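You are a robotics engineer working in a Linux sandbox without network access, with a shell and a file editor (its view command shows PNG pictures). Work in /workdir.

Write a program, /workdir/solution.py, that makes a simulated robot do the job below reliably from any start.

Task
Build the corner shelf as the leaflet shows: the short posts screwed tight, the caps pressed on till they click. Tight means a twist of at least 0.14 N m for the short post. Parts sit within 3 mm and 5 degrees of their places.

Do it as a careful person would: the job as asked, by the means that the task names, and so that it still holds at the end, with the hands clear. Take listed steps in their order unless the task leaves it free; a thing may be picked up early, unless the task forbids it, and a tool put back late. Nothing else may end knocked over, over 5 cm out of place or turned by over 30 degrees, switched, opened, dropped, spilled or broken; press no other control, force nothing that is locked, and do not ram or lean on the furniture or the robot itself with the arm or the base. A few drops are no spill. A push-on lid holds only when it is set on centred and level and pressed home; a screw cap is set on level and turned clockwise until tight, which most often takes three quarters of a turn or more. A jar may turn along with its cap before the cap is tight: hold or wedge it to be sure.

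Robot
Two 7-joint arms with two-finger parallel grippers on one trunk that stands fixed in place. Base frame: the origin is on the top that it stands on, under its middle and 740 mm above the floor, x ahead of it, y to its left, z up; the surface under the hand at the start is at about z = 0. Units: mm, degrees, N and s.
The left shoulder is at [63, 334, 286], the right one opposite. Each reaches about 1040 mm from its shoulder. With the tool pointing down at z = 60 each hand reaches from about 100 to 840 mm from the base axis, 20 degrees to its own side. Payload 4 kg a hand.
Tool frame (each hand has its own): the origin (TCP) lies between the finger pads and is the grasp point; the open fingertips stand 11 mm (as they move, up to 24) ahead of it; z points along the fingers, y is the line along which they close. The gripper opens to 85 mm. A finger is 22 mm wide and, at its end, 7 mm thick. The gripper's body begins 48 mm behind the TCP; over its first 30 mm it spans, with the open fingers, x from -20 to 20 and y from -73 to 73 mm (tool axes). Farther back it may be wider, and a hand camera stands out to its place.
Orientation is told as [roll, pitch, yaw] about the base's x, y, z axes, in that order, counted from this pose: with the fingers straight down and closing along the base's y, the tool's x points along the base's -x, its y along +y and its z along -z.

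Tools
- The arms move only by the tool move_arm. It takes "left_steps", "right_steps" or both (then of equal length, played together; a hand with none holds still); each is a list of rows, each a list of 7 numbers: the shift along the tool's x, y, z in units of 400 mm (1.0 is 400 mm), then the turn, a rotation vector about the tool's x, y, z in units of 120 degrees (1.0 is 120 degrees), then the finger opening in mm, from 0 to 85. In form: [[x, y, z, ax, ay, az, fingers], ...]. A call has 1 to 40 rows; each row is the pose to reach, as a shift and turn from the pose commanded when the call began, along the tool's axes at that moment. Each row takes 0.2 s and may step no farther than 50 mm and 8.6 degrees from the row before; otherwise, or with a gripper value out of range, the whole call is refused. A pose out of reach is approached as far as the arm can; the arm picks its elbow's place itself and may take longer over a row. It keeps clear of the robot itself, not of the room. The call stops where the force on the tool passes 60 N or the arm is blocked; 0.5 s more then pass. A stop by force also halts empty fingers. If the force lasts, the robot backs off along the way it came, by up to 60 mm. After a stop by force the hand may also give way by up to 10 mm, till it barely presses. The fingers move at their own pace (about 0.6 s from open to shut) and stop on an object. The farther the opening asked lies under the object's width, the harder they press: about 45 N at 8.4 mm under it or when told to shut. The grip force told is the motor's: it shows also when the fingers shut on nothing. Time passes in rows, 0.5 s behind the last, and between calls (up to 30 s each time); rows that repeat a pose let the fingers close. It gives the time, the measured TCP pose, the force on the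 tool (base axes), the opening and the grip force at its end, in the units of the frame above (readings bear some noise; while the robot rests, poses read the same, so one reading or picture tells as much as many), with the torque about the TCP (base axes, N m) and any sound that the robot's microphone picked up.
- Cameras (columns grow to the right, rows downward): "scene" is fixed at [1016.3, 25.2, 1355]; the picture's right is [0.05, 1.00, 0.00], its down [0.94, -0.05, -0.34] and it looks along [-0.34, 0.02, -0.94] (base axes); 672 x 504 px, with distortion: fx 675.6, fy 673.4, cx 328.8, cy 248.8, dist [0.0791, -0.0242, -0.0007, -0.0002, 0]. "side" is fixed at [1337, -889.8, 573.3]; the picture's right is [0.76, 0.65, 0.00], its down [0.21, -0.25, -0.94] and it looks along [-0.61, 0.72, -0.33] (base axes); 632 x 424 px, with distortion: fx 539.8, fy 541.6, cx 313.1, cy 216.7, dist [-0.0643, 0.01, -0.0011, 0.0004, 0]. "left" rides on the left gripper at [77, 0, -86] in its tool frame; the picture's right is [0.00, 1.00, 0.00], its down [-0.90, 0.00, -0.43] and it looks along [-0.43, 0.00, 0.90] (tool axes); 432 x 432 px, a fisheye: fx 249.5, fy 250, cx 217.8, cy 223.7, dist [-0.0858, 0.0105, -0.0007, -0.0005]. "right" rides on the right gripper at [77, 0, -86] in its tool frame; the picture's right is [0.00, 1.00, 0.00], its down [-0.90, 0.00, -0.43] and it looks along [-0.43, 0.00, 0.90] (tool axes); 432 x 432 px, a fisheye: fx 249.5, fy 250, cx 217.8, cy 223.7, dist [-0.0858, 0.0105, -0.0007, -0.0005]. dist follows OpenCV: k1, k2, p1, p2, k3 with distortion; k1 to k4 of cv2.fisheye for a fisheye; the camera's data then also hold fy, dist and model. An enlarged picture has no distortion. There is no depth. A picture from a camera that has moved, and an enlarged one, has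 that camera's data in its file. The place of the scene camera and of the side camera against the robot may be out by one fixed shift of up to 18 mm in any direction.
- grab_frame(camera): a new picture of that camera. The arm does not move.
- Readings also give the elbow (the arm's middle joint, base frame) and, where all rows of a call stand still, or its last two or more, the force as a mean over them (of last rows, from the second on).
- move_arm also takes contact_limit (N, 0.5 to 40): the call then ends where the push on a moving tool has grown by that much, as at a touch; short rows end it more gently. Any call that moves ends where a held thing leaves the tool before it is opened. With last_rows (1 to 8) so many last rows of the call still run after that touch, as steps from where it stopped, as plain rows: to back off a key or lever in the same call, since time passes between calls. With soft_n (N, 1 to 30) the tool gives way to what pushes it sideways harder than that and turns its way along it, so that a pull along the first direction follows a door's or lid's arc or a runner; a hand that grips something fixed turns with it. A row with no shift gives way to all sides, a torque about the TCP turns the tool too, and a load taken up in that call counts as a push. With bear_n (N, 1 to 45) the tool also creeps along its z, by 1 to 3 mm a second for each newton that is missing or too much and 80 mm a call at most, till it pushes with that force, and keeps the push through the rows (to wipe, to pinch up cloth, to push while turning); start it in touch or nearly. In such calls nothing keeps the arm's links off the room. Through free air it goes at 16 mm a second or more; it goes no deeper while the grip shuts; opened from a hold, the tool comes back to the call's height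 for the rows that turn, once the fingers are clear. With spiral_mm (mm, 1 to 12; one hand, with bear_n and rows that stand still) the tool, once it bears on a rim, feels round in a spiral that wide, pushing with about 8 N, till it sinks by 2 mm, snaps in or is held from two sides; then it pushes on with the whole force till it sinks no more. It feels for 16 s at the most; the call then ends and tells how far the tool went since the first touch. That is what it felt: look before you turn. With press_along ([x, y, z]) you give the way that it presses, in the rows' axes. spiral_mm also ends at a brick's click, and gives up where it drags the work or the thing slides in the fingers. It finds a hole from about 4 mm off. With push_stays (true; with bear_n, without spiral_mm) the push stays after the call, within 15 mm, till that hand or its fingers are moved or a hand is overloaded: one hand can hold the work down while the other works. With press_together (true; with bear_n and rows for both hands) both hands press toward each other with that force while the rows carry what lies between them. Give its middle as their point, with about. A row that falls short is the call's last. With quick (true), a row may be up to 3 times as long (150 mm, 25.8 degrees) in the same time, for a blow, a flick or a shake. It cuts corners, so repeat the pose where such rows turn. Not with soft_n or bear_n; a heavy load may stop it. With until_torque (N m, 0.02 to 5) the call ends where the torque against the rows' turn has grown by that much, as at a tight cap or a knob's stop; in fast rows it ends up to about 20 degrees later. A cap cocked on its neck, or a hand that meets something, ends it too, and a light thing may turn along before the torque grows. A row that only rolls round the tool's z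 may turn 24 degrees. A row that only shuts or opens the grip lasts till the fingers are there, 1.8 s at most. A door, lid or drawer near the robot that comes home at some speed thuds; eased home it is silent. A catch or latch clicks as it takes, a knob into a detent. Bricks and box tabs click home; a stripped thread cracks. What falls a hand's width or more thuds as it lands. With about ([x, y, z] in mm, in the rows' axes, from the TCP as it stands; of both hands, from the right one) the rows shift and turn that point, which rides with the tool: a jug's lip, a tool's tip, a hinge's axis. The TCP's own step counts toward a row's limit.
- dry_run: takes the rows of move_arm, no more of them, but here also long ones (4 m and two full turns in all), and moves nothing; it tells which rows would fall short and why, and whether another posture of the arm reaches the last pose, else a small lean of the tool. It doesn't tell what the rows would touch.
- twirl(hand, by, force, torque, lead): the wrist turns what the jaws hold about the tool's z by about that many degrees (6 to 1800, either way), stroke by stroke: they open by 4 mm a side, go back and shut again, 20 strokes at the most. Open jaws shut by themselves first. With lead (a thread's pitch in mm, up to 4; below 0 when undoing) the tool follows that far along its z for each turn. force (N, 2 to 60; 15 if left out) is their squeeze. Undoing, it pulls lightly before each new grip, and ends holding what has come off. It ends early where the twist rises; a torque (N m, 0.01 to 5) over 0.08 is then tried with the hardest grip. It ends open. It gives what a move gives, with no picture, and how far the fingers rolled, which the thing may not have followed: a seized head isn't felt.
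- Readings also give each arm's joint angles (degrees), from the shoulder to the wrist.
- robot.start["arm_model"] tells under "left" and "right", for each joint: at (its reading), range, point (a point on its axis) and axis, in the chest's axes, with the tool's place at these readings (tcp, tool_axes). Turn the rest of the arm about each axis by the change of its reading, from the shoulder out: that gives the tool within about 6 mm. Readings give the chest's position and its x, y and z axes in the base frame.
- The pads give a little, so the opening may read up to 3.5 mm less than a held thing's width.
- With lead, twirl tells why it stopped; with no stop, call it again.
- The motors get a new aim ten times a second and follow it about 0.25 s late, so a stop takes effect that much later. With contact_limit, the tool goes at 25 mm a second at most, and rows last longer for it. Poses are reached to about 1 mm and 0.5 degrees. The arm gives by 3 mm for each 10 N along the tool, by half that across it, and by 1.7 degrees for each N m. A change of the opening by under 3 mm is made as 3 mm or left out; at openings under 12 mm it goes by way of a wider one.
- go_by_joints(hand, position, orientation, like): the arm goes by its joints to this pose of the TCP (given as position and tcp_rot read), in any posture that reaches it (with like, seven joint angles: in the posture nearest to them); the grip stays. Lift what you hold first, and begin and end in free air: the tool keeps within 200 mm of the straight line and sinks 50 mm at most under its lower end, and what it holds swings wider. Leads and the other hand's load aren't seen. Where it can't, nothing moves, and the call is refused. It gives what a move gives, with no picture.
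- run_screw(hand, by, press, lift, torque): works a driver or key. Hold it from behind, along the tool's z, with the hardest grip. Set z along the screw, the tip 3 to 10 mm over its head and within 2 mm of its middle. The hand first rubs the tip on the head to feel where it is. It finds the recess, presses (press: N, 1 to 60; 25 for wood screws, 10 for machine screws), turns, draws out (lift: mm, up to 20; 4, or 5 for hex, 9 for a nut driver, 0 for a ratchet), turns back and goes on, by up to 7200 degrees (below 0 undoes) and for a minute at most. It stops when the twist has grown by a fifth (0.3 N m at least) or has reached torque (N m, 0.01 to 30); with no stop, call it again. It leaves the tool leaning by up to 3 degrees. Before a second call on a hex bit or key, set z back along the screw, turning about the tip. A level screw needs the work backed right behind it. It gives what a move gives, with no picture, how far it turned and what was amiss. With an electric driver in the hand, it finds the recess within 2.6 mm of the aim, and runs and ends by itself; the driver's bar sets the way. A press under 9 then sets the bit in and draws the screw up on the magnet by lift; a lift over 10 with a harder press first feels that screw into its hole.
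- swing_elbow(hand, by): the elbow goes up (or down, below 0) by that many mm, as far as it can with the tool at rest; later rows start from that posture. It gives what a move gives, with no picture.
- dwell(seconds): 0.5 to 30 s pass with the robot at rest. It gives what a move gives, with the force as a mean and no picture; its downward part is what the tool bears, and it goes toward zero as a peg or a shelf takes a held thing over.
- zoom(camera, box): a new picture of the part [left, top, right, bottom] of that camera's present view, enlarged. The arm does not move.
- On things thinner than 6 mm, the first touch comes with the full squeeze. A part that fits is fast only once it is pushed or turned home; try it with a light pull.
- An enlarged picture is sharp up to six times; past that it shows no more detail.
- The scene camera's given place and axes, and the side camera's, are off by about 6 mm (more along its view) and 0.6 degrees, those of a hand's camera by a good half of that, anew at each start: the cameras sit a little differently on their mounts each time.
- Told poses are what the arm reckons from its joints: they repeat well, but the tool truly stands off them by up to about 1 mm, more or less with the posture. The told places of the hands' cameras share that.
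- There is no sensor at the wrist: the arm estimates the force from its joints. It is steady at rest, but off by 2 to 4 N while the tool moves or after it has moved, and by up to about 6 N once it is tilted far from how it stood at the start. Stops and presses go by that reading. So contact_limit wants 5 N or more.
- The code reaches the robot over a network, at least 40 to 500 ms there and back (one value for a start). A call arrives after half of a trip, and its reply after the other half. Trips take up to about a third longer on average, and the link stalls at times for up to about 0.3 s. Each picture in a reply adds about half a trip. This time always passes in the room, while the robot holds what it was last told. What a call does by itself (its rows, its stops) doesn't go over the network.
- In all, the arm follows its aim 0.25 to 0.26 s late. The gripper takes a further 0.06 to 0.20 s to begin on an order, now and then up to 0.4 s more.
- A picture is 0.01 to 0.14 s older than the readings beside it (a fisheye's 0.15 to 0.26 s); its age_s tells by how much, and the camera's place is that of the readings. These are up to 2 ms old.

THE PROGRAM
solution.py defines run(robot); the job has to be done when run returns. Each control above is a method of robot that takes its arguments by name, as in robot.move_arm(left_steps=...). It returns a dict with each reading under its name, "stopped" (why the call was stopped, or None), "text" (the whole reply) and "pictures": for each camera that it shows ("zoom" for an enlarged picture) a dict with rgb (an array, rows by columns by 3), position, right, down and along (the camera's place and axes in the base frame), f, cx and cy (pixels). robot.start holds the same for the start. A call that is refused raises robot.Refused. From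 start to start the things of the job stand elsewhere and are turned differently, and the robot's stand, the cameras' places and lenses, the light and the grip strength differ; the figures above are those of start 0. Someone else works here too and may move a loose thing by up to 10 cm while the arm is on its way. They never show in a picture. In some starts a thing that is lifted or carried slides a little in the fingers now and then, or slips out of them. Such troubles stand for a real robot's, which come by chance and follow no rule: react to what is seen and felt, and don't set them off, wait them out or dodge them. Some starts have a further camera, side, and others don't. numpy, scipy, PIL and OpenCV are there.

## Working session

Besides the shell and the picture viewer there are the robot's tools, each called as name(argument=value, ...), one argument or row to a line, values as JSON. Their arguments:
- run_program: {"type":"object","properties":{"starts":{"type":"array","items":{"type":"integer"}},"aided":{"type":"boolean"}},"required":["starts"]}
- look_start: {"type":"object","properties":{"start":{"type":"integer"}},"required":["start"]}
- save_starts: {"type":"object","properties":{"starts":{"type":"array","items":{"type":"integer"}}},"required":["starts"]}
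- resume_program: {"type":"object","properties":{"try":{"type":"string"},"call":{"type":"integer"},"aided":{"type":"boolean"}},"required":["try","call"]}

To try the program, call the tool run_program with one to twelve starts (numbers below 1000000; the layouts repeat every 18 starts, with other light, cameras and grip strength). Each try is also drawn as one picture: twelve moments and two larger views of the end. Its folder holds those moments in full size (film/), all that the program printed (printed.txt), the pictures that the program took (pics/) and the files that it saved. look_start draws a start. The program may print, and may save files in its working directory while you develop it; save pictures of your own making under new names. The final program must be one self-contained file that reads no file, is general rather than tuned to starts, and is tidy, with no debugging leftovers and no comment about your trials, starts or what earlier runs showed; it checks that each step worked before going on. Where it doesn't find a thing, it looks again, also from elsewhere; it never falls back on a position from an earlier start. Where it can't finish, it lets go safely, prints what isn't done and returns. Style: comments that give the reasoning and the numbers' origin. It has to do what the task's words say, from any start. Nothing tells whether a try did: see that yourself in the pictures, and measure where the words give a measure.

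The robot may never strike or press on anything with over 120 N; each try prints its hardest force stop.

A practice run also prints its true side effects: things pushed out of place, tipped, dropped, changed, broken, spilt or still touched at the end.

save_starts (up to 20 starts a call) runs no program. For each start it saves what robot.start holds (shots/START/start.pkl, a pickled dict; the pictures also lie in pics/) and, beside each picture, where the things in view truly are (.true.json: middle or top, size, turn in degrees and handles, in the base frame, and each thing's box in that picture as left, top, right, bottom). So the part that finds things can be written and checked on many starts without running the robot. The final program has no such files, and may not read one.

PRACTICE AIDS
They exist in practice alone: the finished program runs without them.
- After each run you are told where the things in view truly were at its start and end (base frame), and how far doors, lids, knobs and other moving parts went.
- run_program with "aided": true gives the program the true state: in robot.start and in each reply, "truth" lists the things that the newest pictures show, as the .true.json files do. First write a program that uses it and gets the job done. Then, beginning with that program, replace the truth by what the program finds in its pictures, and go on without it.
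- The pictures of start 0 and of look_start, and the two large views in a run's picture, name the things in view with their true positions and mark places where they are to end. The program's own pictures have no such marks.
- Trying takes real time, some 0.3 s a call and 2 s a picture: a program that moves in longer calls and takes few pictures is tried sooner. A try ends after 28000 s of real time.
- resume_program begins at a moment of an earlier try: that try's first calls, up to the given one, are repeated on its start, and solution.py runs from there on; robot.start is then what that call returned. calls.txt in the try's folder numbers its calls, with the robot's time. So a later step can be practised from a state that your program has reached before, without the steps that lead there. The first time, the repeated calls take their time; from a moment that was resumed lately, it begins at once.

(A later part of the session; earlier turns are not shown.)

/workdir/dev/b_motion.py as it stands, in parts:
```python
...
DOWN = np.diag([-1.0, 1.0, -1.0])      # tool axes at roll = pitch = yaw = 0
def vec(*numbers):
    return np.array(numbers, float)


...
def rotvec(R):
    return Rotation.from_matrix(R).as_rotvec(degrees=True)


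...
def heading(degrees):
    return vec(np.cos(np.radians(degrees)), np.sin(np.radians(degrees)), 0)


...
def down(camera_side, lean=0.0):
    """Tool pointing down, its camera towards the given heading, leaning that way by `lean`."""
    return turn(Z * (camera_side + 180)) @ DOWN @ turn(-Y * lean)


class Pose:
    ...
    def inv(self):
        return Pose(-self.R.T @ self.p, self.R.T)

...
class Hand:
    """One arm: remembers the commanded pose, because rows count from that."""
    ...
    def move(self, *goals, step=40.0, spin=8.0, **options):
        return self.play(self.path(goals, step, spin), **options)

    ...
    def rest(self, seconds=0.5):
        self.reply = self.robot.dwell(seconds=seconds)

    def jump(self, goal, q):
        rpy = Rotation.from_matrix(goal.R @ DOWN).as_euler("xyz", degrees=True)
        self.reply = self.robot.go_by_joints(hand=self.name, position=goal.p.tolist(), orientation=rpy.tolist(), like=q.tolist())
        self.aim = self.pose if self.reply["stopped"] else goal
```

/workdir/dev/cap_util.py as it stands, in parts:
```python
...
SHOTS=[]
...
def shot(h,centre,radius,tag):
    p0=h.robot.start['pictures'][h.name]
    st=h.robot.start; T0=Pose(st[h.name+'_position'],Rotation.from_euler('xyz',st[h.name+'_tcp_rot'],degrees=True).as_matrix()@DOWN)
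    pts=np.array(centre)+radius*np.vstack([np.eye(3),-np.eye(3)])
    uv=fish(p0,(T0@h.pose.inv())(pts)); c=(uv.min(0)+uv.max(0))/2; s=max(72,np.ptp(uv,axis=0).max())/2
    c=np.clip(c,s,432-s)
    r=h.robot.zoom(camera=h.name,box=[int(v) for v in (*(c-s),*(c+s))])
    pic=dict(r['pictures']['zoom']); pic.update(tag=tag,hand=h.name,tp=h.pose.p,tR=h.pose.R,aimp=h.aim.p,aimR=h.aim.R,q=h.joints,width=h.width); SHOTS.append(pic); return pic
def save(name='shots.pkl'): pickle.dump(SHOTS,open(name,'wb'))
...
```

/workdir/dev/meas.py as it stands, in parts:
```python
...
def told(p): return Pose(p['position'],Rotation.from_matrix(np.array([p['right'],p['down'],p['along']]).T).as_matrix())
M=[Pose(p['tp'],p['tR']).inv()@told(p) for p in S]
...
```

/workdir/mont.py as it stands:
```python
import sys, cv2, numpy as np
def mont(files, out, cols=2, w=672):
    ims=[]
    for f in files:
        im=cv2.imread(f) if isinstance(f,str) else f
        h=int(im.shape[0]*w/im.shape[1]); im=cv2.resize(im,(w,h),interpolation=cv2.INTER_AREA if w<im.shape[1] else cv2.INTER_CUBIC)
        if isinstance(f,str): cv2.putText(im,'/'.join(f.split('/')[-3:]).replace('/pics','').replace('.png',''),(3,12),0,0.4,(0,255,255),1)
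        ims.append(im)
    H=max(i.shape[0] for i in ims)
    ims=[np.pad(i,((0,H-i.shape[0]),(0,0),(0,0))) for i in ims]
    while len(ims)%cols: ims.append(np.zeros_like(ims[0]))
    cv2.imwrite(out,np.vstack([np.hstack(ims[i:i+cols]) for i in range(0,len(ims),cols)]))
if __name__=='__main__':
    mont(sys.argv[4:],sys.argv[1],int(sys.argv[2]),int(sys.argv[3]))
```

View /tmp/a.png

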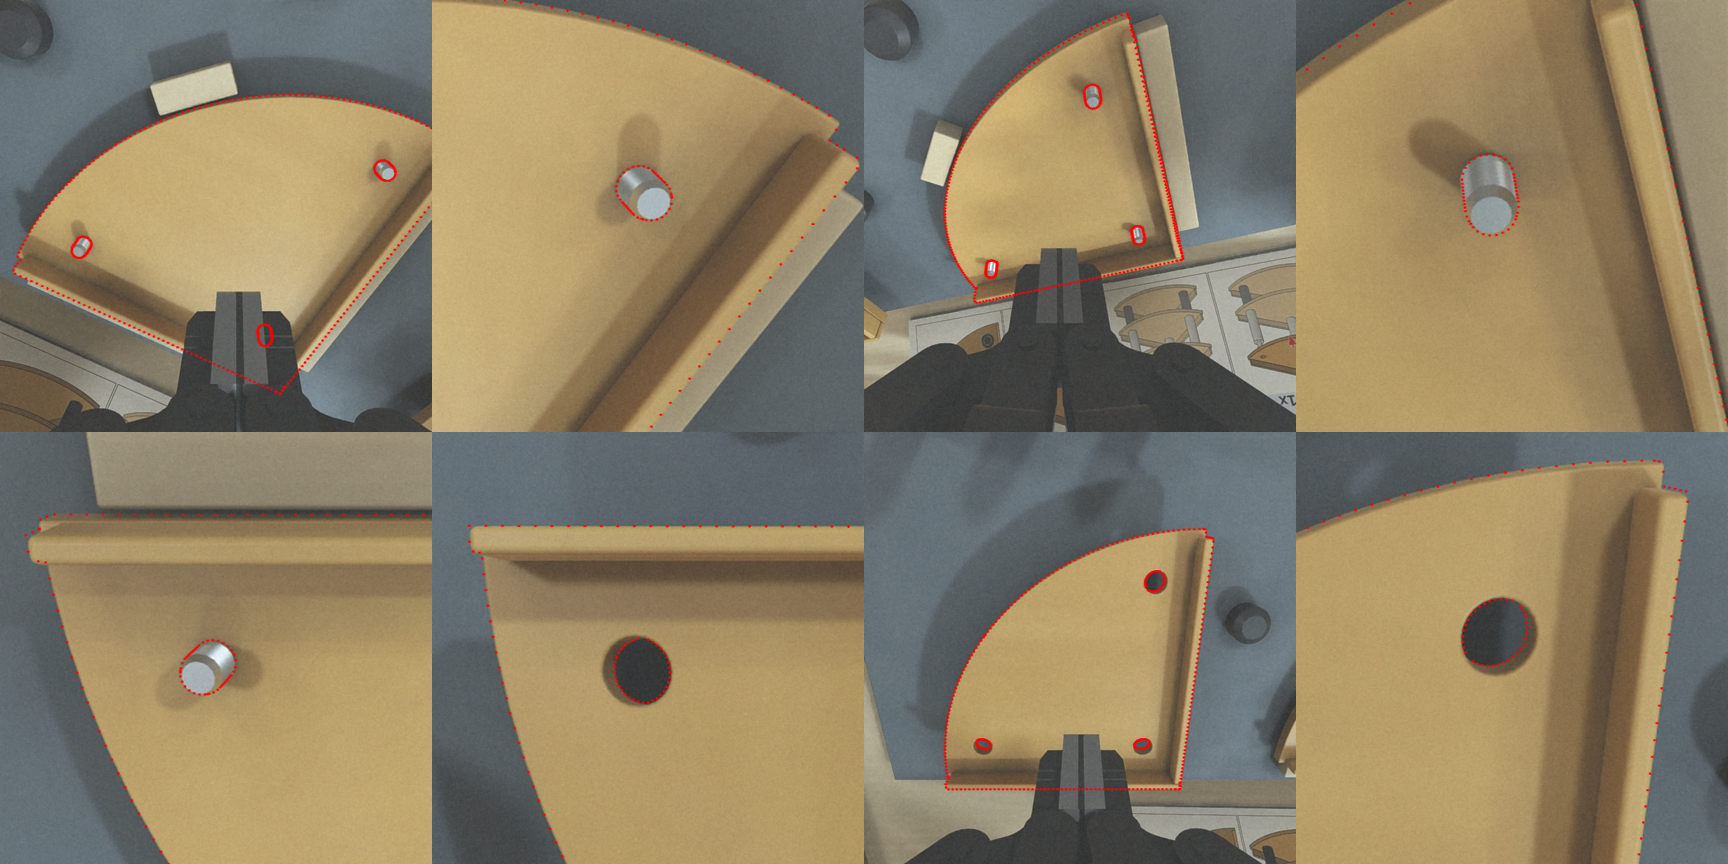

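```bash
cd /workdir; cat > /tmp/t.py <<'E'
exec(open('/workdir/dev/meas.py').read().split("def ring")[0])
for p,m in zip(S,M): print(p['tag'],m.p,rotvec(M[0].R.T@m.R),p['tp']-p['aimp'], Pose(p['aimp'],p['aimR']).inv()(p['position']), p['tR']@(m.p-vec(77,0,-86)))
for s in range(18):
    st=pickle.load(open(f'shots/{s}/start.pkl','rb')); o=[]
    for h in ('left','right'):
        T0=Pose(st[h+'_position'],Rotation.from_euler('xyz',st[h+'_tcp_rot'],degrees=True).as_matrix()@DOWN); m=T0.inv()@told(st['pictures'][h]); o+=[m.p,rotvec(M[0].R.T@m.R),st['pictures'][h]['f']]
    print(s,*o)
E
python3 /tmp/t.py
```

```text
[ 77.     0.2  -86.68] [0.68 0.59 0.27] [[ 0.   -0.9  -0.43]
 [ 1.    0.    0.  ]
 [-0.   -0.43  0.9 ]]
base [ 76.83   0.85 -86.93] [0. 0. 0.] [0.3  0.26 0.4 ] [ 77.07   0.77 -87.46] [ 0.27 -0.82  0.93]
stud [ 76.83   0.85 -86.93] [-0. -0. -0.] [0.3  0.26 0.4 ] [ 77.07   0.77 -87.46] [ 0.27 -0.82  0.93]
base [ 76.16   0.84 -86.4 ] [-0.02 -0.06 -0.01] [-0.2   0.02 -0.4 ] [ 76.32   0.6  -85.86] [ 0.83 -0.85  0.4 ]
stud [ 76.16   0.84 -86.4 ] [-0.02 -0.06 -0.01] [-0.2   0.02 -0.4 ] [ 76.32   0.6  -85.86] [ 0.83 -0.85  0.4 ]
base [ 76.31   0.7  -87.03] [ 0.01 -0.01  0.02] [-0.1  -0.23  0.21] [ 76.35   0.6  -87.19] [ 0.7  -1.06  0.64]
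stud [ 76.31   0.7  -87.03] [ 0.01 -0.01  0.02] [-0.1  -0.23  0.21] [ 76.35   0.6  -87.19] [ 0.7  -1.06  0.64]
base [ 77.55  -0.02 -87.17] [-0.07  0.07  0.03] [-0.09  0.   -0.26] [ 77.56  -0.17 -86.89] [ 0.87 -0.29  0.91]
stud [ 77.64  -0.06 -87.2 ] [-0.06  0.07  0.03] [-0.09  0.   -0.26] [ 77.65  -0.21 -86.92] [ 0.97 -0.29  0.91]
base [ 77.36  -0.98 -86.73] [0.06 0.03 0.08] [-0.5   0.18  0.3 ] [ 77.03  -0.6  -87.16] [ 0.98 -0.35  0.73]
stud [ 77.36  -0.98 -86.73] [0.06 0.03 0.08] [-0.5   0.18  0.3 ] [ 77.03  -0.6  -87.16] [ 0.98 -0.35  0.73]
base [ 77.83  -0.6  -86.49] [-0.01  0.06  0.03] [ 0.    0.23 -0.29] [ 77.8   -0.3  -86.06] [ 0.6  -0.55  0.8 ]
stud [ 77.83  -0.6  -86.49] [-0.02  0.06  0.03] [ 0.    0.23 -0.29] [ 77.8   -0.3  -86.06] [ 0.6  -0.55  0.8 ]
tier [ 77.5   -0.87 -86.51] [0.03 0.09 0.1 ] [-0.4  -0.15 -0.09] [ 77.91  -0.8  -86.11] [ 0.87 -0.34  0.62]
hole [ 77.5   -0.87 -86.51] [0.03 0.09 0.1 ] [-0.4  -0.15 -0.09] [ 77.91  -0.8  -86.11] [ 0.87 -0.34  0.62]
tier [ 77.61   0.65 -86.46] [-0.04  0.02 -0.  ] [0.22 0.1  0.4 ] [ 77.83   0.7  -86.85] [ 0.6  -0.65  0.46]
hole [ 77.61   0.65 -86.46] [-0.04  0.02 -0.  ] [0.22 0.1  0.4 ] [ 77.83   0.7  -86.85] [ 0.6  -0.65  0.46]
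tier [ 76.18   0.64 -86.78] [0.04 0.01 0.02] [0.2  0.35 0.21] [ 76.57   0.6  -86.9 ] [ 0.64 -1.    0.54]
hole [ 76.18   0.54 -86.78] [0.04 0.01 0.02] [0.2  0.35 0.21] [ 76.57   0.5  -86.9 ] [ 0.54 -1.    0.54]
long [ 77.34   0.67 -86.93] [-0.01  0.07  0.04] [0.1 0.2 0.3] [ 77.33   0.63 -87.25] [ 0.65 -0.67  0.76]
longtop [ 77.34   0.67 -86.93] [-0.01  0.07  0.03] [0.1 0.2 0.3] [ 77.33   0.63 -87.25] [ 0.65 -0.67  0.76]
cap [ 77.34   0.67 -86.93] [-0.01  0.07  0.03] [0.1 0.2 0.3] [ 77.33   0.63 -87.25] [ 0.65 -0.67  0.76]
long [ 77.24   0.45 -86.84] [-0.    0.06  0.06] [ 0.  -0.2  0.3] [ 77.16   0.65 -87.14] [ 0.47 -0.53  0.69]
longtop [ 77.24   0.45 -86.84] [-0.    0.06  0.06] [ 0.  -0.2  0.3] [ 77.16   0.65 -87.14] [ 0.47 -0.53  0.69]
cap [ 77.24   0.45 -86.84] [-0.    0.06  0.06] [ 0.  -0.2  0.3] [ 77.16   0.65 -87.14] [ 0.47 -0.53  0.69]
short [ 77.77  -0.35 -86.46] [-0.04  0.08  0.04] [-1.66  0.24 -0.93] [ 76.73   1.07 -85.54] [ 0.69 -0.49  0.47]
short [ 77.83  -0.1  -86.74] [0.04 0.1  0.03] [0.2 0.  0.3] [ 77.93  -0.12 -87.04] [ 0.49 -0.68  0.73]
short [ 77.86  -0.21 -86.61] [-0.04  0.05  0.03] [ 0.   0.1 -0.3] [ 77.78  -0.26 -86.31] [ 0.64 -0.62  0.6 ]
short [ 75.88   0.65 -86.52] [-0.    0.02 -0.02] [-0.48  0.63 -0.2 ] [ 76.6    0.28 -86.51] [ 0.8  -0.83  0.79]
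grip [ 76.06   0.2  -86.24] [-0.    0.04  0.02] [0.2  0.51 0.3 ] [ 76.06   0.   -86.95] [ 0.2  -0.5   0.83]
fing [ 76.06   0.2  -86.24] [-0.    0.04  0.02] [0.2  0.51 0.3 ] [ 76.06   0.   -86.95] [ 0.2  -0.5   0.83]
grip [ 76.06   0.2  -86.24] [-0.01  0.04  0.02] [0.2  0.51 0.3 ] [ 76.06   0.   -86.95] [ 0.2  -0.5   0.83]
fing [ 76.06   0.2  -86.24] [-0.    0.04  0.01] [0.2  0.51 0.3 ] [ 76.06   0.   -86.95] [ 0.2  -0.5   0.83]
0 [ 76.2  -0.6 -86.4] [0.08 0.02 0.03] 249.5 [ 76.7  -0.8 -87. ] [0.07 0.01 0.07] 249.5
1 [ 76.1    0.13 -86.3 ] [-0.09 -0.05  0.14] 249.5 [ 76.2  -0.3 -87.1] [-0.06 -0.05  0.13] 249.5
2 [ 77.6   -0.69 -86.7 ] [ 0.04  0.07 -0.02] 249.5 [ 75.8   0.2 -83.7] [0.06 0.02 0.02] 249.5
3 [ 76.8    0.97 -86.5 ] [ 0.03 -0.03  0.02] 249.5 [ 76.6    0.45 -86.9 ] [-0.   -0.    0.01] 249.5
4 [ 76.2    1.03 -86.7 ] [ 0.    0.04 -0.03] 249.5 [ 76.15   0.4  -87.47] [-0.04  0.01  0.01] 249.5
5 [ 76.9    0.77 -86.6 ] [0.04 0.02 0.07] 249.5 [ 76.1   0.6 -87. ] [ 0.07 -0.04  0.07] 249.5
6 [ 75.9   -0.08 -86.6 ] [ 0.11 -0.05 -0.06] 249.5 [ 76.3   -0.03 -86.8 ] [0.04 0.02 0.01] 249.5
7 [ 75.8  -0.5 -86.7] [ 0.02 -0.06  0.03] 249.5 [ 76.6  -0.5 -87.4] [ 0.03 -0.03  0.1 ] 249.5
8 [ 76.7  -0.5 -86.6] [-0.02  0.12  0.  ] 249.5 [ 77.    -0.53 -86.5 ] [0.01 0.13 0.01] 249.5
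9 [ 76.8  -0.9 -86.7] [ 0.08 -0.04  0.09] 249.5 [ 77.2  -0.4 -87.4] [ 0.08 -0.03  0.05] 249.5
10 [ 77.15  -0.97 -86.63] [ 0.02  0.06 -0.03] 249.5 [ 76.5   -0.18 -85.4 ] [-0.03  0.01 -0.05] 249.5
11 [ 76.1   0.7 -86.4] [-0.05  0.01  0.04] 249.5 [ 76.     0.22 -87.2 ] [-0.07 -0.01  0.09] 249.5
12 [ 77.55   0.34 -86.74] [ 0.03 -0.03  0.02] 249.5 [ 76.95   0.3  -87.33] [ 0.02 -0.01 -0.05] 249.5
13 [ 77.8   -1.04 -86.5 ] [-0.03  0.09  0.03] 249.5 [ 77.3  -0.2 -87.3] [-0.07  0.06  0.06] 249.5
14 [ 77.7  -0.6 -86.8] [0.15 0.05 0.11] 249.5 [ 77.5    0.16 -87.3 ] [0.11 0.07 0.1 ] 249.5
15 [ 77.1  -0.9 -86.5] [0.02 0.02 0.04] 249.5 [ 77.25  -0.3  -86.97] [0.   0.   0.04] 249.5
16 [ 76.05   0.6  -86.63] [-0.07 -0.04  0.08] 249.5 [ 75.75  -0.03 -87.17] [-0.13 -0.02  0.06] 249.5
17 [ 76.1   -0.25 -86.6 ] [ 0.09 -0.03  0.11] 249.5 [ 76.5   -1.03 -87.1 ] [0.04 0.03 0.06] 249.5
```

```bash
cd /workdir; python3 - <<'E'
import cv2,numpy as np
a=cv2.imread('runs/002_start0/pics/011_zoom.png')[150:290,240:420]; b=cv2.imread('runs/002_start0/pics/010_zoom.png')[200:340,270:450]; c=cv2.imread('runs/002_start0/pics/012_zoom.png')[30:170,270:450]
import pickle; S=pickle.load(open('runs/004_start0/shots.pkl','rb')); d=S[22]['rgb'][40:180,252:432,::-1]
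cv2.imwrite('/tmp/a.png',np.vstack([np.hstack([cv2.resize(i,None,fx=4,fy=4,interpolation=cv2.INTER_CUBIC) for i in r]) for r in ((a,b),(c,d))]))
E
```

```text
(no output)
```

View /tmp/a.png

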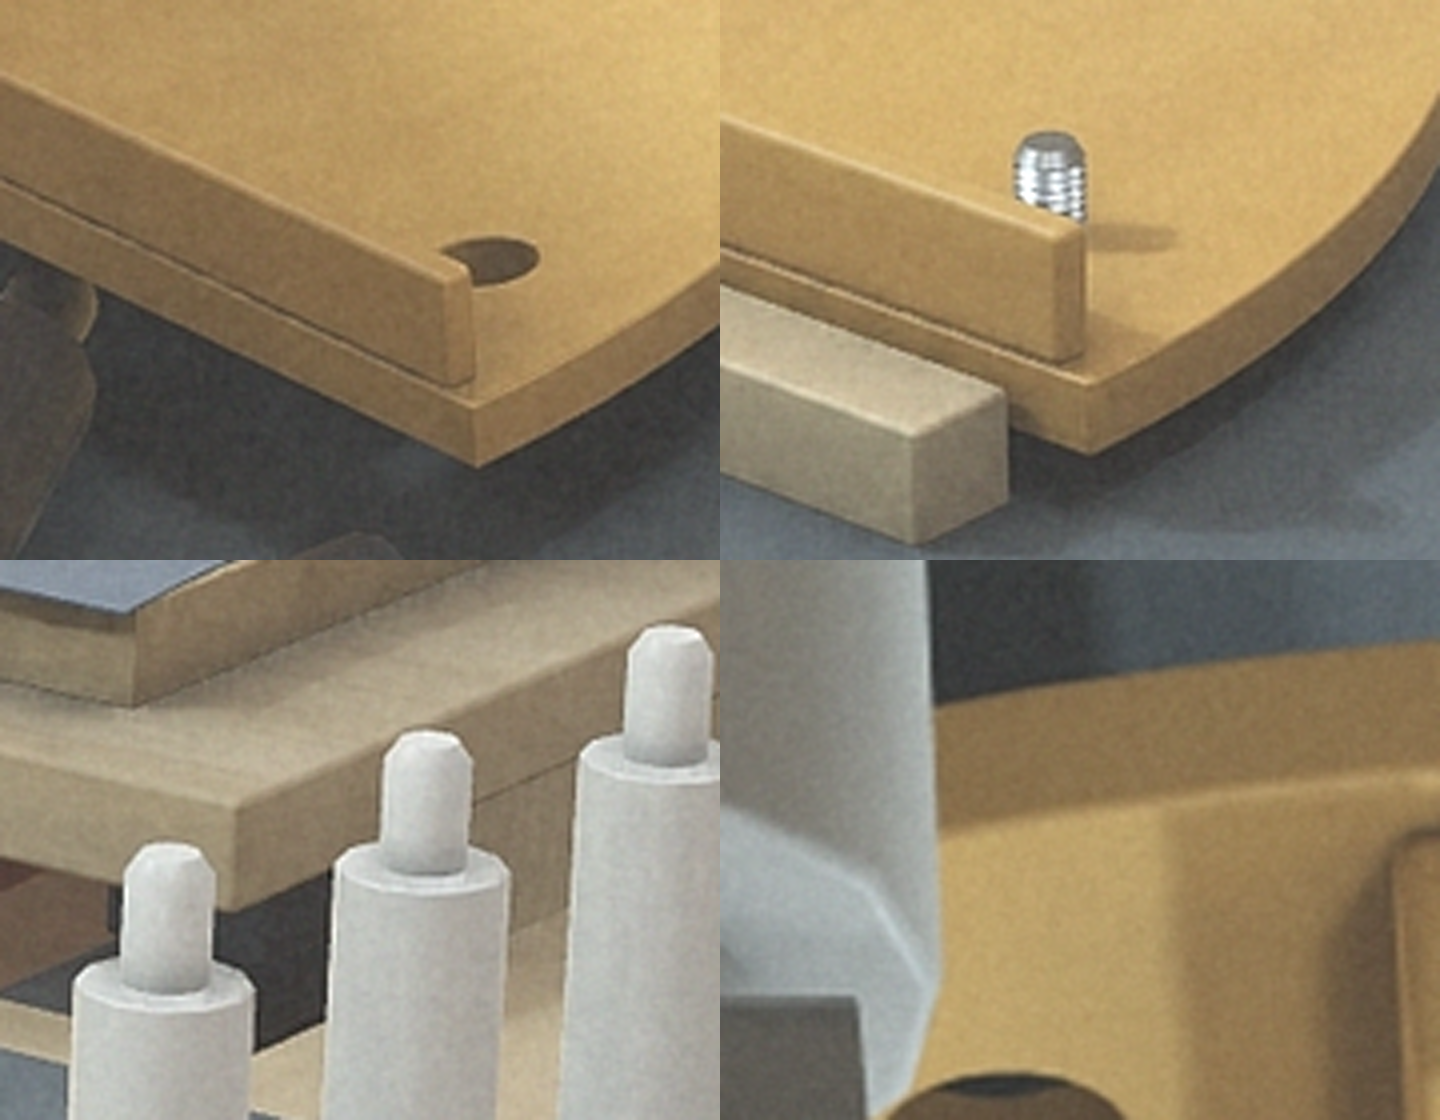

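```bash
cd /workdir; cat > dev/x2.py <<'E'
def camera_pose(target,cam,side,lean=0):
    R=down(side,lean); return Pose(np.array(cam)-R@vec(77,0,-86.5),R)
def run(robot):
    L,R=Hand(robot,'left'),Hand(robot,'right')
    T=robot.start['truth']
    for h,s in ((L,1),(R,-1)):
        h.move(Pose([*h.aim.p[:2],390],h.aim.R))
        jump(h,Pose([330,s*450,390],down(0)))
    b=np.array([t['centre'] for t in T if t['name'].startswith('studded')][0]); 
    def scene(box,tag):
        pic=dict(robot.zoom(camera='scene',box=box)['pictures']['zoom']); pic.update(tag=tag,hand=None); SHOTS.append(pic); return pic
    p=scene([0,0,672,504],'scene')
    for dy in (-230,230):
        d=(np.array([b+[x,dy+y,-15] for x in(-110,290) for y in(-260,260)])-p['position'])@np.array([p['right'],p['down'],p['along']]).T
        uv=d[:,:2]/d[:,2:]*p['f']+[p['cx'],p['cy']]; scene([int(v) for v in (*uv.min(0).clip(0),*np.minimum(uv.max(0),[672,504]))],'tile')
    c=b+[-10,-10,0]
    for h,s in ((R,-1),(L,1)):
        for side,lean,off in [(-90,0,(-60,-70,250)),(-90,0,(90,-30,220)),(0,0,(70,-60,250)),(90,0,(90,40,220)),(90,0,(-60,70,250)),(s*70,25,(70,s*170,190))]:
            h.move(camera_pose(c,c+off,side,lean)); h.rest(); print(h.joints); shot(h,c,125,'base')
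        for t in T:
            if t['name'] in('short post','post cap','holed tier') and (t['centre'][1]>40)==(s>0) or t['name']=='long post' and s>0:
                P=np.array(t['centre']); side=-s*90 if P[0]>560 else 0; dist=270 if t['name'] in ('long post','holed tier') else 215
                for o in (-60,60):
                    cam=P+Z*dist+heading(side)*40+heading(side+90)*o-X*max(0,P[0]-620)
                    h.move(camera_pose(P,cam,side)); h.rest(); p=shot(h,P,{'short post':65,'post cap':28,'holed tier':125,'long post':60}[t['name']],t['name']); p['truth']=t
        h.move(h.aim+Z*150,Pose([330,s*450,390],down(0)))
    SHOTS[0]['truth']=T
    save()
E
cat dev/b_motion.py dev/cap_util.py dev/x2.py > solution.py
```

```text
(no output)
```

run_program(
  starts=[0,2,3,5,9,15],
  aided=true,
)

```text
start 0: the program ran to its end; ended at 157 s after 111 calls; force stops 0; side effects: none; picture: runs/005_start0/film.png
truly, at the start (base frame, mm): holed tier middle [450.0, -190.0, 53.0], turned 90.0 degrees; holed tier middle [450.0, 320.0, 53.0], turned 90.0 degrees; long post middle [600.0, 270.0, 72.0], turned 90.0 degrees; long post middle [600.0, 335.0, 72.0], turned 90.0 degrees; long post middle [600.0, 400.0, 72.0], turned 90.0 degrees; short post middle [465.0, -302.0, 27.0], turned 127.0 degrees; post cap middle [628.0, 197.0, 24.0], turned -46.0 degrees; short post middle [533.0, -339.0, 27.0], turned -96.0 degrees; post cap middle [566.0, 90.0, 24.0], turned 53.0 degrees; short post middle [659.0, -60.0, 27.0], turned 14.0 degrees; post cap middle [474.0, 190.0, 24.0], turned 154.0 degrees; seat cover middle [288.0, 669.0, 58.0], its own corners [[418.0, 786.0, 59.0], [170.0, 791.0, 59.0], [163.0, 559.0, 59.0], [411.0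, 554.0, 59.0]], 100% lying open; stool seat board middle [290.0, 670.0, 49.0], turned 180.0 degrees; studded bottom tier middle [450.0, 65.0, 32.0], turned 90.0 degrees
truly, at the end (base frame, mm): holed tier middle [450.0, -190.0, 53.0], turned 90.0 degrees; holed tier middle [450.0, 320.0, 53.0], turned 90.0 degrees; long post middle [600.0, 270.0, 72.0], turned 90.0 degrees; long post middle [600.0, 335.0, 72.0], turned 90.0 degrees; long post middle [600.0, 400.0, 72.0], turned 90.0 degrees; short post middle [465.0, -302.0, 27.0], turned 127.0 degrees; post cap middle [628.0, 197.0, 24.0], turned -46.0 degrees; short post middle [533.0, -339.0, 27.0], turned -96.0 degrees; post cap middle [566.0, 90.0, 24.0], turned 53.0 degrees; short post middle [659.0, -60.0, 27.0], turned 14.0 degrees; post cap middle [474.0, 190.0, 24.0], turned 154.0 degrees; first panel cam middle [100.0, -500.0, 96.0], turned to -0.0 degrees (shut 0.0, open 170.0); seat cover middle [288.0, 669.0, 58.0], its own corners [[418.0, 786.0, 59.0], [170.0, 791.0, 59.0], [163.0, 559.0, 59.0], [411.0, 554.0, 59.0]], 100% lying open; stool seat board middle [290.0, 670.0, 49.0], turned 180.0 degrees
truly, parts that move: first panel cam turns from 0 (shut) to 170 (open) degrees: -0 at the start, -0 to -0 on the way, -0 at the end; island right top drawer slides from 0 (shut) to 351 (open) mm: 0 at the start, 0 to 0 on the way, 0 at the end
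jump left [330. 450. 390.] [-24.24  -2.6    0.    93.86   0.    88.73  24.24] -> [-16.8  -2.8   7.1  94.    0.1  88.8  23.6] [330.2 449.7 389.8] 9.7 8.3 None
jump right [ 330. -450.  390.] [-24.25  -2.59   0.    93.86   0.    88.72  24.26] -> [-17.3  -2.9   6.5  94.1   0.4  88.6  24. ] [ 329.7 -450.7  389.7] 7.8 7.6 None
[  49.8   32.2   -1.2   83.7    0.6   64.1 -141.1]
[  42.7   52.     0.7   50.8   -0.7   77.2 -132.1]
[ 26.6  32.8 -23.   85.9  13.5  63.9 -52.3]
[ 17.5  50.5 -41.7  66.3  32.1  74.2  33. ]
[ 23.3  38.4 -45.1  85.   28.1  68.3  17.1]
[ 12.5  35.5 -16.   89.9 -19.5  54.7 -84. ]
[ 21.6  23.9 -25.2 100.8  11.8  58.1  38.9]
[ 13.2  38.2 -21.8  82.   15.   62.9  52.4]
[ 41.5  31.5  -0.4  84.9   0.3  63.6 -41.8]
[  44.9   42.1   21.9   73.3  -15.7   67.7 -111.9]
[  58.    23.2   23.5  100.8  -10.8   58.1 -120.7]
[  5.5  31.1  -6.7  96.5 -25.1  59.  -67. ]

start 2: the program ran to its end; ended at 182 s after 111 calls; force stops 0; side effects: none; picture: runs/005_start2/film.png
truly, at the start (base frame, mm): holed tier middle [450.0, -190.0, 53.0], turned 90.0 degrees; holed tier middle [450.0, 320.0, 53.0], turned 90.0 degrees; long post middle [600.0, 270.0, 72.0], turned 90.0 degrees; long post middle [600.0, 335.0, 72.0], turned 90.0 degrees; long post middle [600.0, 400.0, 72.0], turned 90.0 degrees; short post middle [692.0, -137.0, 15.0], turned -43.0 degrees; post cap middle [609.0, 212.0, 24.0], turned 17.0 degrees; short post middle [538.0, -51.0, 27.0], turned 163.0 degrees; post cap middle [479.0, -64.0, 24.0], turned 116.0 degrees; short post middle [599.0, -332.0, 27.0], turned 98.0 degrees; post cap middle [515.0, 178.0, 24.0], turned 90.0 degrees; studded bottom tier middle [450.0, 65.0, 32.0], turned 90.0 degrees; corner shelf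 kit board middle [495.0, 65.0, 20.0], turned 90.0 degrees; corner shelf leaflet middle [178.0, 63.0, 133.0], turned 90.0 degrees; seat cover middle [289.0, 669.0, 58.0], its own corners [[418.0, 786.0, 59.0], [170.0, 791.0, 59.0], [163.0, 558.0, 59.0], [411.0, 554.0, 59.0]], 100% lying open
truly, at the end (base frame, mm): holed tier middle [450.0, -190.0, 53.0], turned 90.0 degrees; holed tier middle [450.0, 320.0, 53.0], turned 90.0 degrees; long post middle [600.0, 270.0, 72.0], turned 90.0 degrees; long post middle [600.0, 335.0, 72.0], turned 90.0 degrees; long post middle [600.0, 400.0, 72.0], turned 90.0 degrees; short post middle [692.0, -137.0, 15.0], turned -43.0 degrees; post cap middle [609.0, 212.0, 24.0], turned 17.0 degrees; short post middle [538.0, -51.0, 27.0], turned 163.0 degrees; post cap middle [479.0, -64.0, 24.0], turned 116.0 degrees; short post middle [599.0, -332.0, 27.0], turned 98.0 degrees; post cap middle [515.0, 178.0, 24.0], turned 90.0 degrees; seat cover middle [289.0, 669.0, 58.0], its own corners [[418.0, 786.0, 59.0], [170.0, 791.0, 59.0], [163.0, 558.0, 59.0], [411.0, 554.0, 59.0]], 100% lying open; stool seat board middle [290.0, 670.0, 49.0], turned 180.0 degrees
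truly, parts that move: first panel cam turns from 0 (shut) to 170 (open) degrees: -0 at the start, -0 to -0 on the way, -0 at the end
jump left [330. 450. 390.] [-24.29  -2.62   0.    93.93   0.    88.68  24.27] -> [-24.5  -2.6  -0.2  93.8  -0.1  88.8  24.2] [329.8 449.5 389.7] 7.1 7.2 None
jump right [ 330. -450.  390.] [-24.18  -2.6    0.    93.89   0.    88.7   24.21] -> [-14.9  -2.9   8.9  94.1   0.3  88.7  24. ] [ 330.  -450.1  389.6] 7.0 6.5 None
[  50.1   32.    -0.9   84.     0.6   63.8 -141.3]
[  42.9   52.     1.    50.8   -0.8   77.2 -132.2]
[ 27.   32.8 -22.5  85.7  13.3  64.  -52.2]
[ 17.8  50.2 -41.1  66.7  31.9  73.8  33.2]
[ 23.6  38.4 -44.8  85.   28.   68.3  17.3]
[ 13.1  35.6 -15.4  89.2 -19.5  55.5 -84.5]
[ 17.1  25.  -31.6 100.9  15.   58.4  35.8]
[ 10.   39.1 -27.5  82.   18.9  63.5  49.5]
[ 38.1  31.7  -5.7  84.9   3.2  63.4 -44.3]
[  41.9   41.5   16.    73.1  -11.6   67.  -115. ]
[  53.3   22.9   16.9  100.4   -7.8   57.9 -123.3]
[  0.8  31.8 -13.6  96.1 -21.   57.9 -70.8]

start 3: the program ran to its end; ended at 162 s after 111 calls; force stops 0; side effects: none; picture: runs/005_start3/film.png
truly, at the start (base frame, mm): holed tier middle [450.0, -190.0, 53.0], turned 90.0 degrees; holed tier middle [450.0, 320.0, 53.0], turned 90.0 degrees; long post middle [600.0, 270.0, 72.0], turned 90.0 degrees; long post middle [600.0, 335.0, 72.0], turned 90.0 degrees; long post middle [600.0, 400.0, 72.0], turned 90.0 degrees; short post middle [594.0, 53.0, 27.0], turned -137.0 degrees; post cap middle [682.0, 86.0, 9.0], turned 13.0 degrees; short post middle [520.0, -325.0, 27.0], turned -135.0 degrees; post cap middle [675.0, 329.0, 9.0], turned 130.0 degrees; short post middle [624.0, -363.0, 18.0], turned -59.0 degrees; post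 cap middle [524.0, 414.0, 24.0], turned -75.0 degrees; corner shelf leaflet middle [184.0, 53.0, 133.0], turned 92.0 degrees; studded bottom tier middle [450.0, 65.0, 32.0], turned 90.0 degrees; corner shelf kit board middle [495.0, 65.0, 20.0], turned 90.0 degrees; seat cover middle [289.0, 669.0, 58.0], its own corners [[418.0, 786.0, 59.0], [170.0, 791.0, 59.0], [163.0, 558.0, 59.0], [411.0, 554.0, 59.0]], 100% lying open; stool seat board middle [290.0, 670.0, 49.0], turned 180.0 degrees
truly, at the end (base frame, mm): holed tier middle [450.0, -190.0, 53.0], turned 90.0 degrees; holed tier middle [450.0, 320.0, 53.0], turned 90.0 degrees; long post middle [600.0, 270.0, 72.0], turned 90.0 degrees; long post middle [600.0, 335.0, 72.0], turned 90.0 degrees; long post middle [600.0, 400.0, 72.0], turned 90.0 degrees; short post middle [594.0, 53.0, 27.0], turned -137.0 degrees; post cap middle [682.0, 86.0, 9.0], turned 13.0 degrees; short post middle [520.0, -325.0, 27.0], turned -135.0 degrees; post cap middle [675.0, 329.0, 9.0], turned 130.0 degrees; short post middle [624.0, -363.0, 18.0], turned -59.0 degrees; post cap middle [524.0, 414.0, 24.0], turned -75.0 degrees; seat cover middle [289.0, 669.0, 58.0], its own corners [[418.0, 786.0, 59.0], [170.0, 791.0, 59.0], [163.0, 558.0, 59.0], [411.0, 554.0, 59.0]], 100% lying open; stool seat board middle [290.0, 670.0, 49.0], turned 180.0 degrees
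truly, parts that move: first panel cam turns from 0 (shut) to 170 (open) degrees: -0 at the start, -0 to -0 on the way, -0 at the end; island right top drawer slides from 0 (shut) to 351 (open) mm: 0 at the start, 0 to 0 on the way, 0 at the end
jump left [330. 450. 390.] [-24.33  -2.59   0.    93.87   0.    88.72  24.31] -> [-23.1  -2.7   1.1  94.    0.   88.6  23.9] [329.8 450.  389.7] 10.0 9.2 None
jump right [ 330. -450.  390.] [-24.15  -2.59   0.    93.86  -0.    88.73  24.17] -> [-24.2  -2.4   0.2  93.6  -0.1  88.9  24.4] [ 329.9 -450.2  390.1] 6.4 6.5 None
[  50.3   32.    -0.8   84.     0.7   64.  -141.3]
[  43.    51.9    1.1   51.    -0.7   77.  -132.2]
[ 26.9  32.8 -22.5  85.8  13.2  63.9 -51.8]
[ 17.9  50.4 -41.2  66.3  32.   74.2  33. ]
[ 23.4  38.4 -45.1  85.1  28.2  68.3  17.3]
[ 12.8  35.4 -15.6  89.8 -19.7  54.7 -84. ]
[ 16.8  25.  -31.9 100.9  15.   58.4  35.8]
[  9.8  39.1 -27.7  82.2  19.1  63.3  49.2]
[ 38.1  31.7  -5.9  84.8   3.3  63.7 -44.4]
[  42.6   41.7   17.3   73.   -12.4   67.3 -114.8]
[  54.4   22.9   18.3  100.5   -8.4   57.9 -123.1]
[  1.3  31.7 -13.3  96.3 -21.1  57.6 -70.8]

start 5: the program ran to its end; ended at 184 s after 111 calls; force stops 0; side effects: none; picture: runs/005_start5/film.png
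truly, at the start (base frame, mm): holed tier middle [400.0, -240.0, 53.0], turned 90.0 degrees; holed tier middle [400.0, 270.0, 53.0], turned 90.0 degrees; long post middle [550.0, 220.0, 72.0], turned 90.0 degrees; long post middle [550.0, 285.0, 72.0], turned 90.0 degrees; long post middle [550.0, 350.0, 72.0], turned 90.0 degrees; short post middle [631.0, -236.0, 12.0], turned -87.0 degrees; post cap middle [582.0, 101.0, 24.0], turned 149.0 degrees; short post middle [532.0, -206.0, 27.0], turned -31.0 degrees; post cap middle [562.0, -96.0, 24.0], turned -23.0 degrees; short post middle [633.0, -44.0, 12.0], turned 105.0 degrees; post cap middle [488.0, -146.0, 24.0], turned -67.0 degrees; studded bottom tier middle [400.0, 15.0, 32.0], turned 90.0 degrees; corner shelf kit board middle [445.0, 15.0, 20.0], turned 90.0 degrees; corner shelf leaflet middle [160.0, 15.0, 133.0], turned 90.0 degrees
truly, at the end (base frame, mm): holed tier middle [400.0, -240.0, 53.0], turned 90.0 degrees; holed tier middle [400.0, 270.0, 53.0], turned 90.0 degrees; long post middle [550.0, 220.0, 72.0], turned 90.0 degrees; long post middle [550.0, 285.0, 72.0], turned 90.0 degrees; long post middle [550.0, 350.0, 72.0], turned 90.0 degrees; short post middle [631.0, -236.0, 12.0], turned -87.0 degrees; post cap middle [582.0, 101.0, 24.0], turned 149.0 degrees; short post middle [532.0, -206.0, 27.0], turned -31.0 degrees; post cap middle [562.0, -96.0, 24.0], turned -23.0 degrees; short post middle [633.0, -44.0, 12.0], turned 105.0 degrees; post cap middle [488.0, -146.0, 24.0], turned -67.0 degrees; seat cover middle [239.0, 619.0, 58.0], its own corners [[368.0, 736.0, 59.0], [120.0, 741.0, 59.0], [113.0, 508.0, 59.0], [361.0, 504.0, 59.0]], 100% lying open; stool seat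 board middle [240.0, 620.0, 49.0], turned 180.0 degrees
jump left [330. 450. 390.] [-24.24  -2.6    0.    93.89   0.    88.7   24.21] -> [-25.4  -2.5  -1.2  93.7   0.   88.8  24.1] [330.5 449.9 389.9] 7.4 6.3 None
jump right [ 330. -450.  390.] [-24.22  -2.55   0.    93.83  -0.    88.7   24.24] -> [-33.2  -2.4  -8.5  93.5  -0.3  88.8  24.7] [ 329.8 -450.1  390. ] 7.1 6.5 None
[-85.6 -46.3 -99.1  97.  -46.9  78.4 -95.4]
[-109.8  -57.5 -109.    70.9  -53.3   85.   -96.3]
[-102.9  -33.7 -118.9   99.1  -32.1   66.7   -6.8]
[-128.   -38.6 -146.8   83.6  -22.5   64.6   75. ]
[-106.5  -26.3 -142.7   99.4  -17.9   60.5   59.8]
[-125.   -40.1 -118.4  101.7  -58.4   80.2  -43.4]
[ 23.9  26.2 -36.2 100.6  17.6  59.2  23.5]
[ 13.7  38.3 -33.2  85.9  22.4  62.7  38.4]
[ 43.3  32.2 -10.7  84.3   6.4  64.  -55.1]
[  46.8   40.    11.1   75.5   -7.7   65.3 -124.9]
[  59.    22.7   11.4  100.    -5.    57.8 -135.7]
[  3.8  28.5 -19.6 103.4 -20.9  50.8 -77.5]

start 9: the program ran to its end; ended at 152 s after 111 calls; force stops 0; side effects: none; picture: runs/005_start9/film.png
truly, at the start (base frame, mm): holed tier middle [450.0, -190.0, 53.0], turned 90.0 degrees; holed tier middle [450.0, 320.0, 53.0], turned 90.0 degrees; long post middle [600.0, 270.0, 72.0], turned 90.0 degrees; long post middle [600.0, 335.0, 72.0], turned 90.0 degrees; long post middle [600.0, 400.0, 72.0], turned 90.0 degrees; short post middle [608.0, -22.0, 27.0], turned 158.0 degrees; post cap middle [669.0, 65.0, 15.0], turned -46.0 degrees; short post middle [682.0, -272.0, 16.0], turned -65.0 degrees; post cap middle [555.0, 230.0, 24.0], turned 54.0 degrees; short post middle [571.0, -92.0, 27.0], turned 102.0 degrees; post cap middle [645.0, -172.0, 24.0], turned 35.0 degrees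; studded bottom tier middle [450.0, 65.0, 32.0], turned 90.0 degrees; corner shelf kit board middle [495.0, 65.0, 20.0], turned 90.0 degrees; corner shelf leaflet middle [172.0, 55.0, 133.0], turned 89.0 degrees
truly, at the end (base frame, mm): holed tier middle [450.0, -190.0, 53.0], turned 90.0 degrees; holed tier middle [450.0, 320.0, 53.0], turned 90.0 degrees; long post middle [600.0, 270.0, 72.0], turned 90.0 degrees; long post middle [600.0, 335.0, 72.0], turned 90.0 degrees; long post middle [600.0, 400.0, 72.0], turned 90.0 degrees; short post middle [608.0, -22.0, 27.0], turned 158.0 degrees; post cap middle [669.0, 65.0, 15.0], turned -46.0 degrees; short post middle [682.0, -272.0, 16.0], turned -65.0 degrees; post cap middle [555.0, 230.0, 24.0], turned 54.0 degrees; short post middle [571.0, -92.0, 27.0], turned 102.0 degrees; post cap middle [645.0, -172.0, 24.0], turned 35.0 degrees; seat cover middle [289.0, 669.0, 58.0], its own corners [[418.0, 786.0, 59.0], [170.0, 791.0, 59.0], [163.0, 558.0, 59.0], [411.0, 554.0, 59.0]], 100% lying open; stool seat board middle [290.0, 670.0, 49.0], turned 180.0 degrees
jump left [330. 450. 390.] [-24.21  -2.58   0.    93.88  -0.    88.71  24.19] -> [-24.7  -2.6  -0.4  93.8  -0.1  88.7  24.3] [330.4 449.9 389.7] 7.6 6.2 None
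jump right [ 330. -450.  390.] [-24.19  -2.53   0.    93.82   0.    88.7   24.21] -> [-19.7  -2.6   4.5  93.8   0.   88.9  24.3] [ 330.  -450.7  390.3] 6.7 5.6 None
[  50.1   32.1   -0.8   83.8    0.4   64.2 -141. ]
[  42.9   52.     1.1   50.7   -0.9   77.4 -132. ]
[ 27.2  32.7 -22.3  86.   13.4  63.9 -52.3]
[ 17.7  50.4 -41.4  66.1  31.9  74.4  33.2]
[ 23.5  38.4 -44.9  85.   28.1  68.4  17.1]
[ 12.5  35.7 -15.9  89.4 -19.5  55.2 -84.1]
[ 17.   25.  -31.8 101.   15.   58.2  35.5]
[  9.7  39.1 -27.7  82.2  19.   63.3  49.3]
[ 38.1  31.6  -5.9  85.    3.4  63.4 -44.4]
[  42.5   41.6   17.3   73.3  -12.5   67.  -114.5]
[  54.3   22.9   18.3  100.5   -8.4   57.9 -123. ]
[  1.2  31.7 -13.1  96.1 -21.3  58.  -70.5]

start 15: the program ran to its end; ended at 162 s after 111 calls; force stops 0; side effects: none; picture: runs/005_start15/film.png
truly, at the start (base frame, mm): holed tier middle [450.0, -190.0, 53.0], turned 90.0 degrees; holed tier middle [450.0, 320.0, 53.0], turned 90.0 degrees; long post middle [600.0, 270.0, 72.0], turned 90.0 degrees; long post middle [600.0, 335.0, 72.0], turned 90.0 degrees; long post middle [600.0, 400.0, 72.0], turned 90.0 degrees; short post middle [565.0, -267.0, 27.0], turned 47.0 degrees; post cap middle [579.0, 20.0, 24.0], turned 166.0 degrees; short post middle [568.0, -381.0, 12.0], turned -87.0 degrees; post cap middle [697.0, 53.0, 9.0], turned -101.0 degrees; short post middle [629.0, -139.0, 27.0], turned -129.0 degrees; post cap middle [641.0, 152.0, 24.0], turned 6.0 degrees; studded bottom tier middle [450.0, 65.0, 32.0], turned 90.0 degrees; corner shelf kit board middle [495.0, 65.0, 20.0], turned 90.0 degrees; corner shelf leaflet middle [195.0, 55.0, 133.0], turned 89.0 degrees
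truly, at the end (base frame, mm): holed tier middle [450.0, -190.0, 53.0], turned 90.0 degrees; holed tier middle [450.0, 320.0, 53.0], turned 90.0 degrees; long post middle [600.0, 270.0, 72.0], turned 90.0 degrees; long post middle [600.0, 335.0, 72.0], turned 90.0 degrees; long post middle [600.0, 400.0, 72.0], turned 90.0 degrees; short post middle [565.0, -267.0, 27.0], turned 47.0 degrees; post cap middle [579.0, 20.0, 24.0], turned 166.0 degrees; short post middle [568.0, -381.0, 12.0], turned -87.0 degrees; post cap middle [697.0, 53.0, 9.0], turned -101.0 degrees; short post middle [629.0, -139.0, 27.0], turned -129.0 degrees; post cap middle [641.0, 152.0, 24.0], turned 6.0 degrees; seat cover middle [289.0, 669.0, 58.0], its own corners [[418.0, 786.0, 59.0], [170.0, 791.0, 59.0], [163.0, 558.0, 59.0], [411.0, 554.0, 59.0]], 100% lying open; stool seat board middle [290.0, 670.0, 49.0], turned 180.0 degrees
truly, parts that move: island right top drawer slides from 0 (shut) to 351 (open) mm: 0 at the start, 0 to 0 on the way, 0 at the end
jump left [330. 450. 390.] [-24.34  -2.59   0.    93.85   0.    88.72  24.33] -> [-34.3  -2.5  -9.6  93.7  -0.2  88.5  24.9] [330.  450.1 389.7] 6.9 6.3 None
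jump right [ 330. -450.  390.] [-24.17  -2.59   0.    93.87  -0.    88.73  24.18] -> [-23.8  -2.6   0.7  93.8  -0.2  88.8  24.4] [ 330.  -450.3  390.2] 6.7 5.6 None
[  49.7   32.1   -1.3   83.8    0.6   64.  -141.1]
[  42.7   52.     0.7   50.9   -0.7   77.1 -132.1]
[ 26.8  32.8 -22.7  85.6  13.2  64.2 -52. ]
[ 17.8  50.5 -41.5  66.1  32.1  74.4  33. ]
[ 23.5  38.4 -45.2  85.1  28.3  68.4  17.2]
[ 13.   35.4 -15.4  89.6 -19.5  55.  -84.4]
[ 11.3  27.4 -40.7 100.3  20.3  60.1  30.7]
[  5.9  41.1 -35.7  81.6  25.   65.5  44.6]
[ 33.3  32.3 -13.5  84.7   7.8  63.8 -48.1]
[  38.2   41.2    9.    73.1   -6.6   66.2 -118.7]
[  47.9   22.5    9.4  100.3   -4.3   57.5 -126.9]
[ -4.9  33.  -22.5  96.  -15.6  56.4 -75.4]
```

```bash
cd /workdir; python3 - <<'E'
import pickle,sys,cv2,numpy as np; from mont import mont
ims=[]
for s in (0,2,3,5,9,15):
    S=pickle.load(open(f'runs/005_start{s}/shots.pkl','rb'))
    a=[p for p in S if p['tag']=='short post'][::2]+[p for p in S if p['tag']=='post cap'][::2]+[p for p in S if p['tag']=='long post'][:1]+[p for p in S if p['tag']=='base'][6:7]
    ims+=[p['rgb'][:,:,::-1].copy() for p in a]
mont(ims,'/tmp/a.png',8,240)
E
```

```text
(no output)
```

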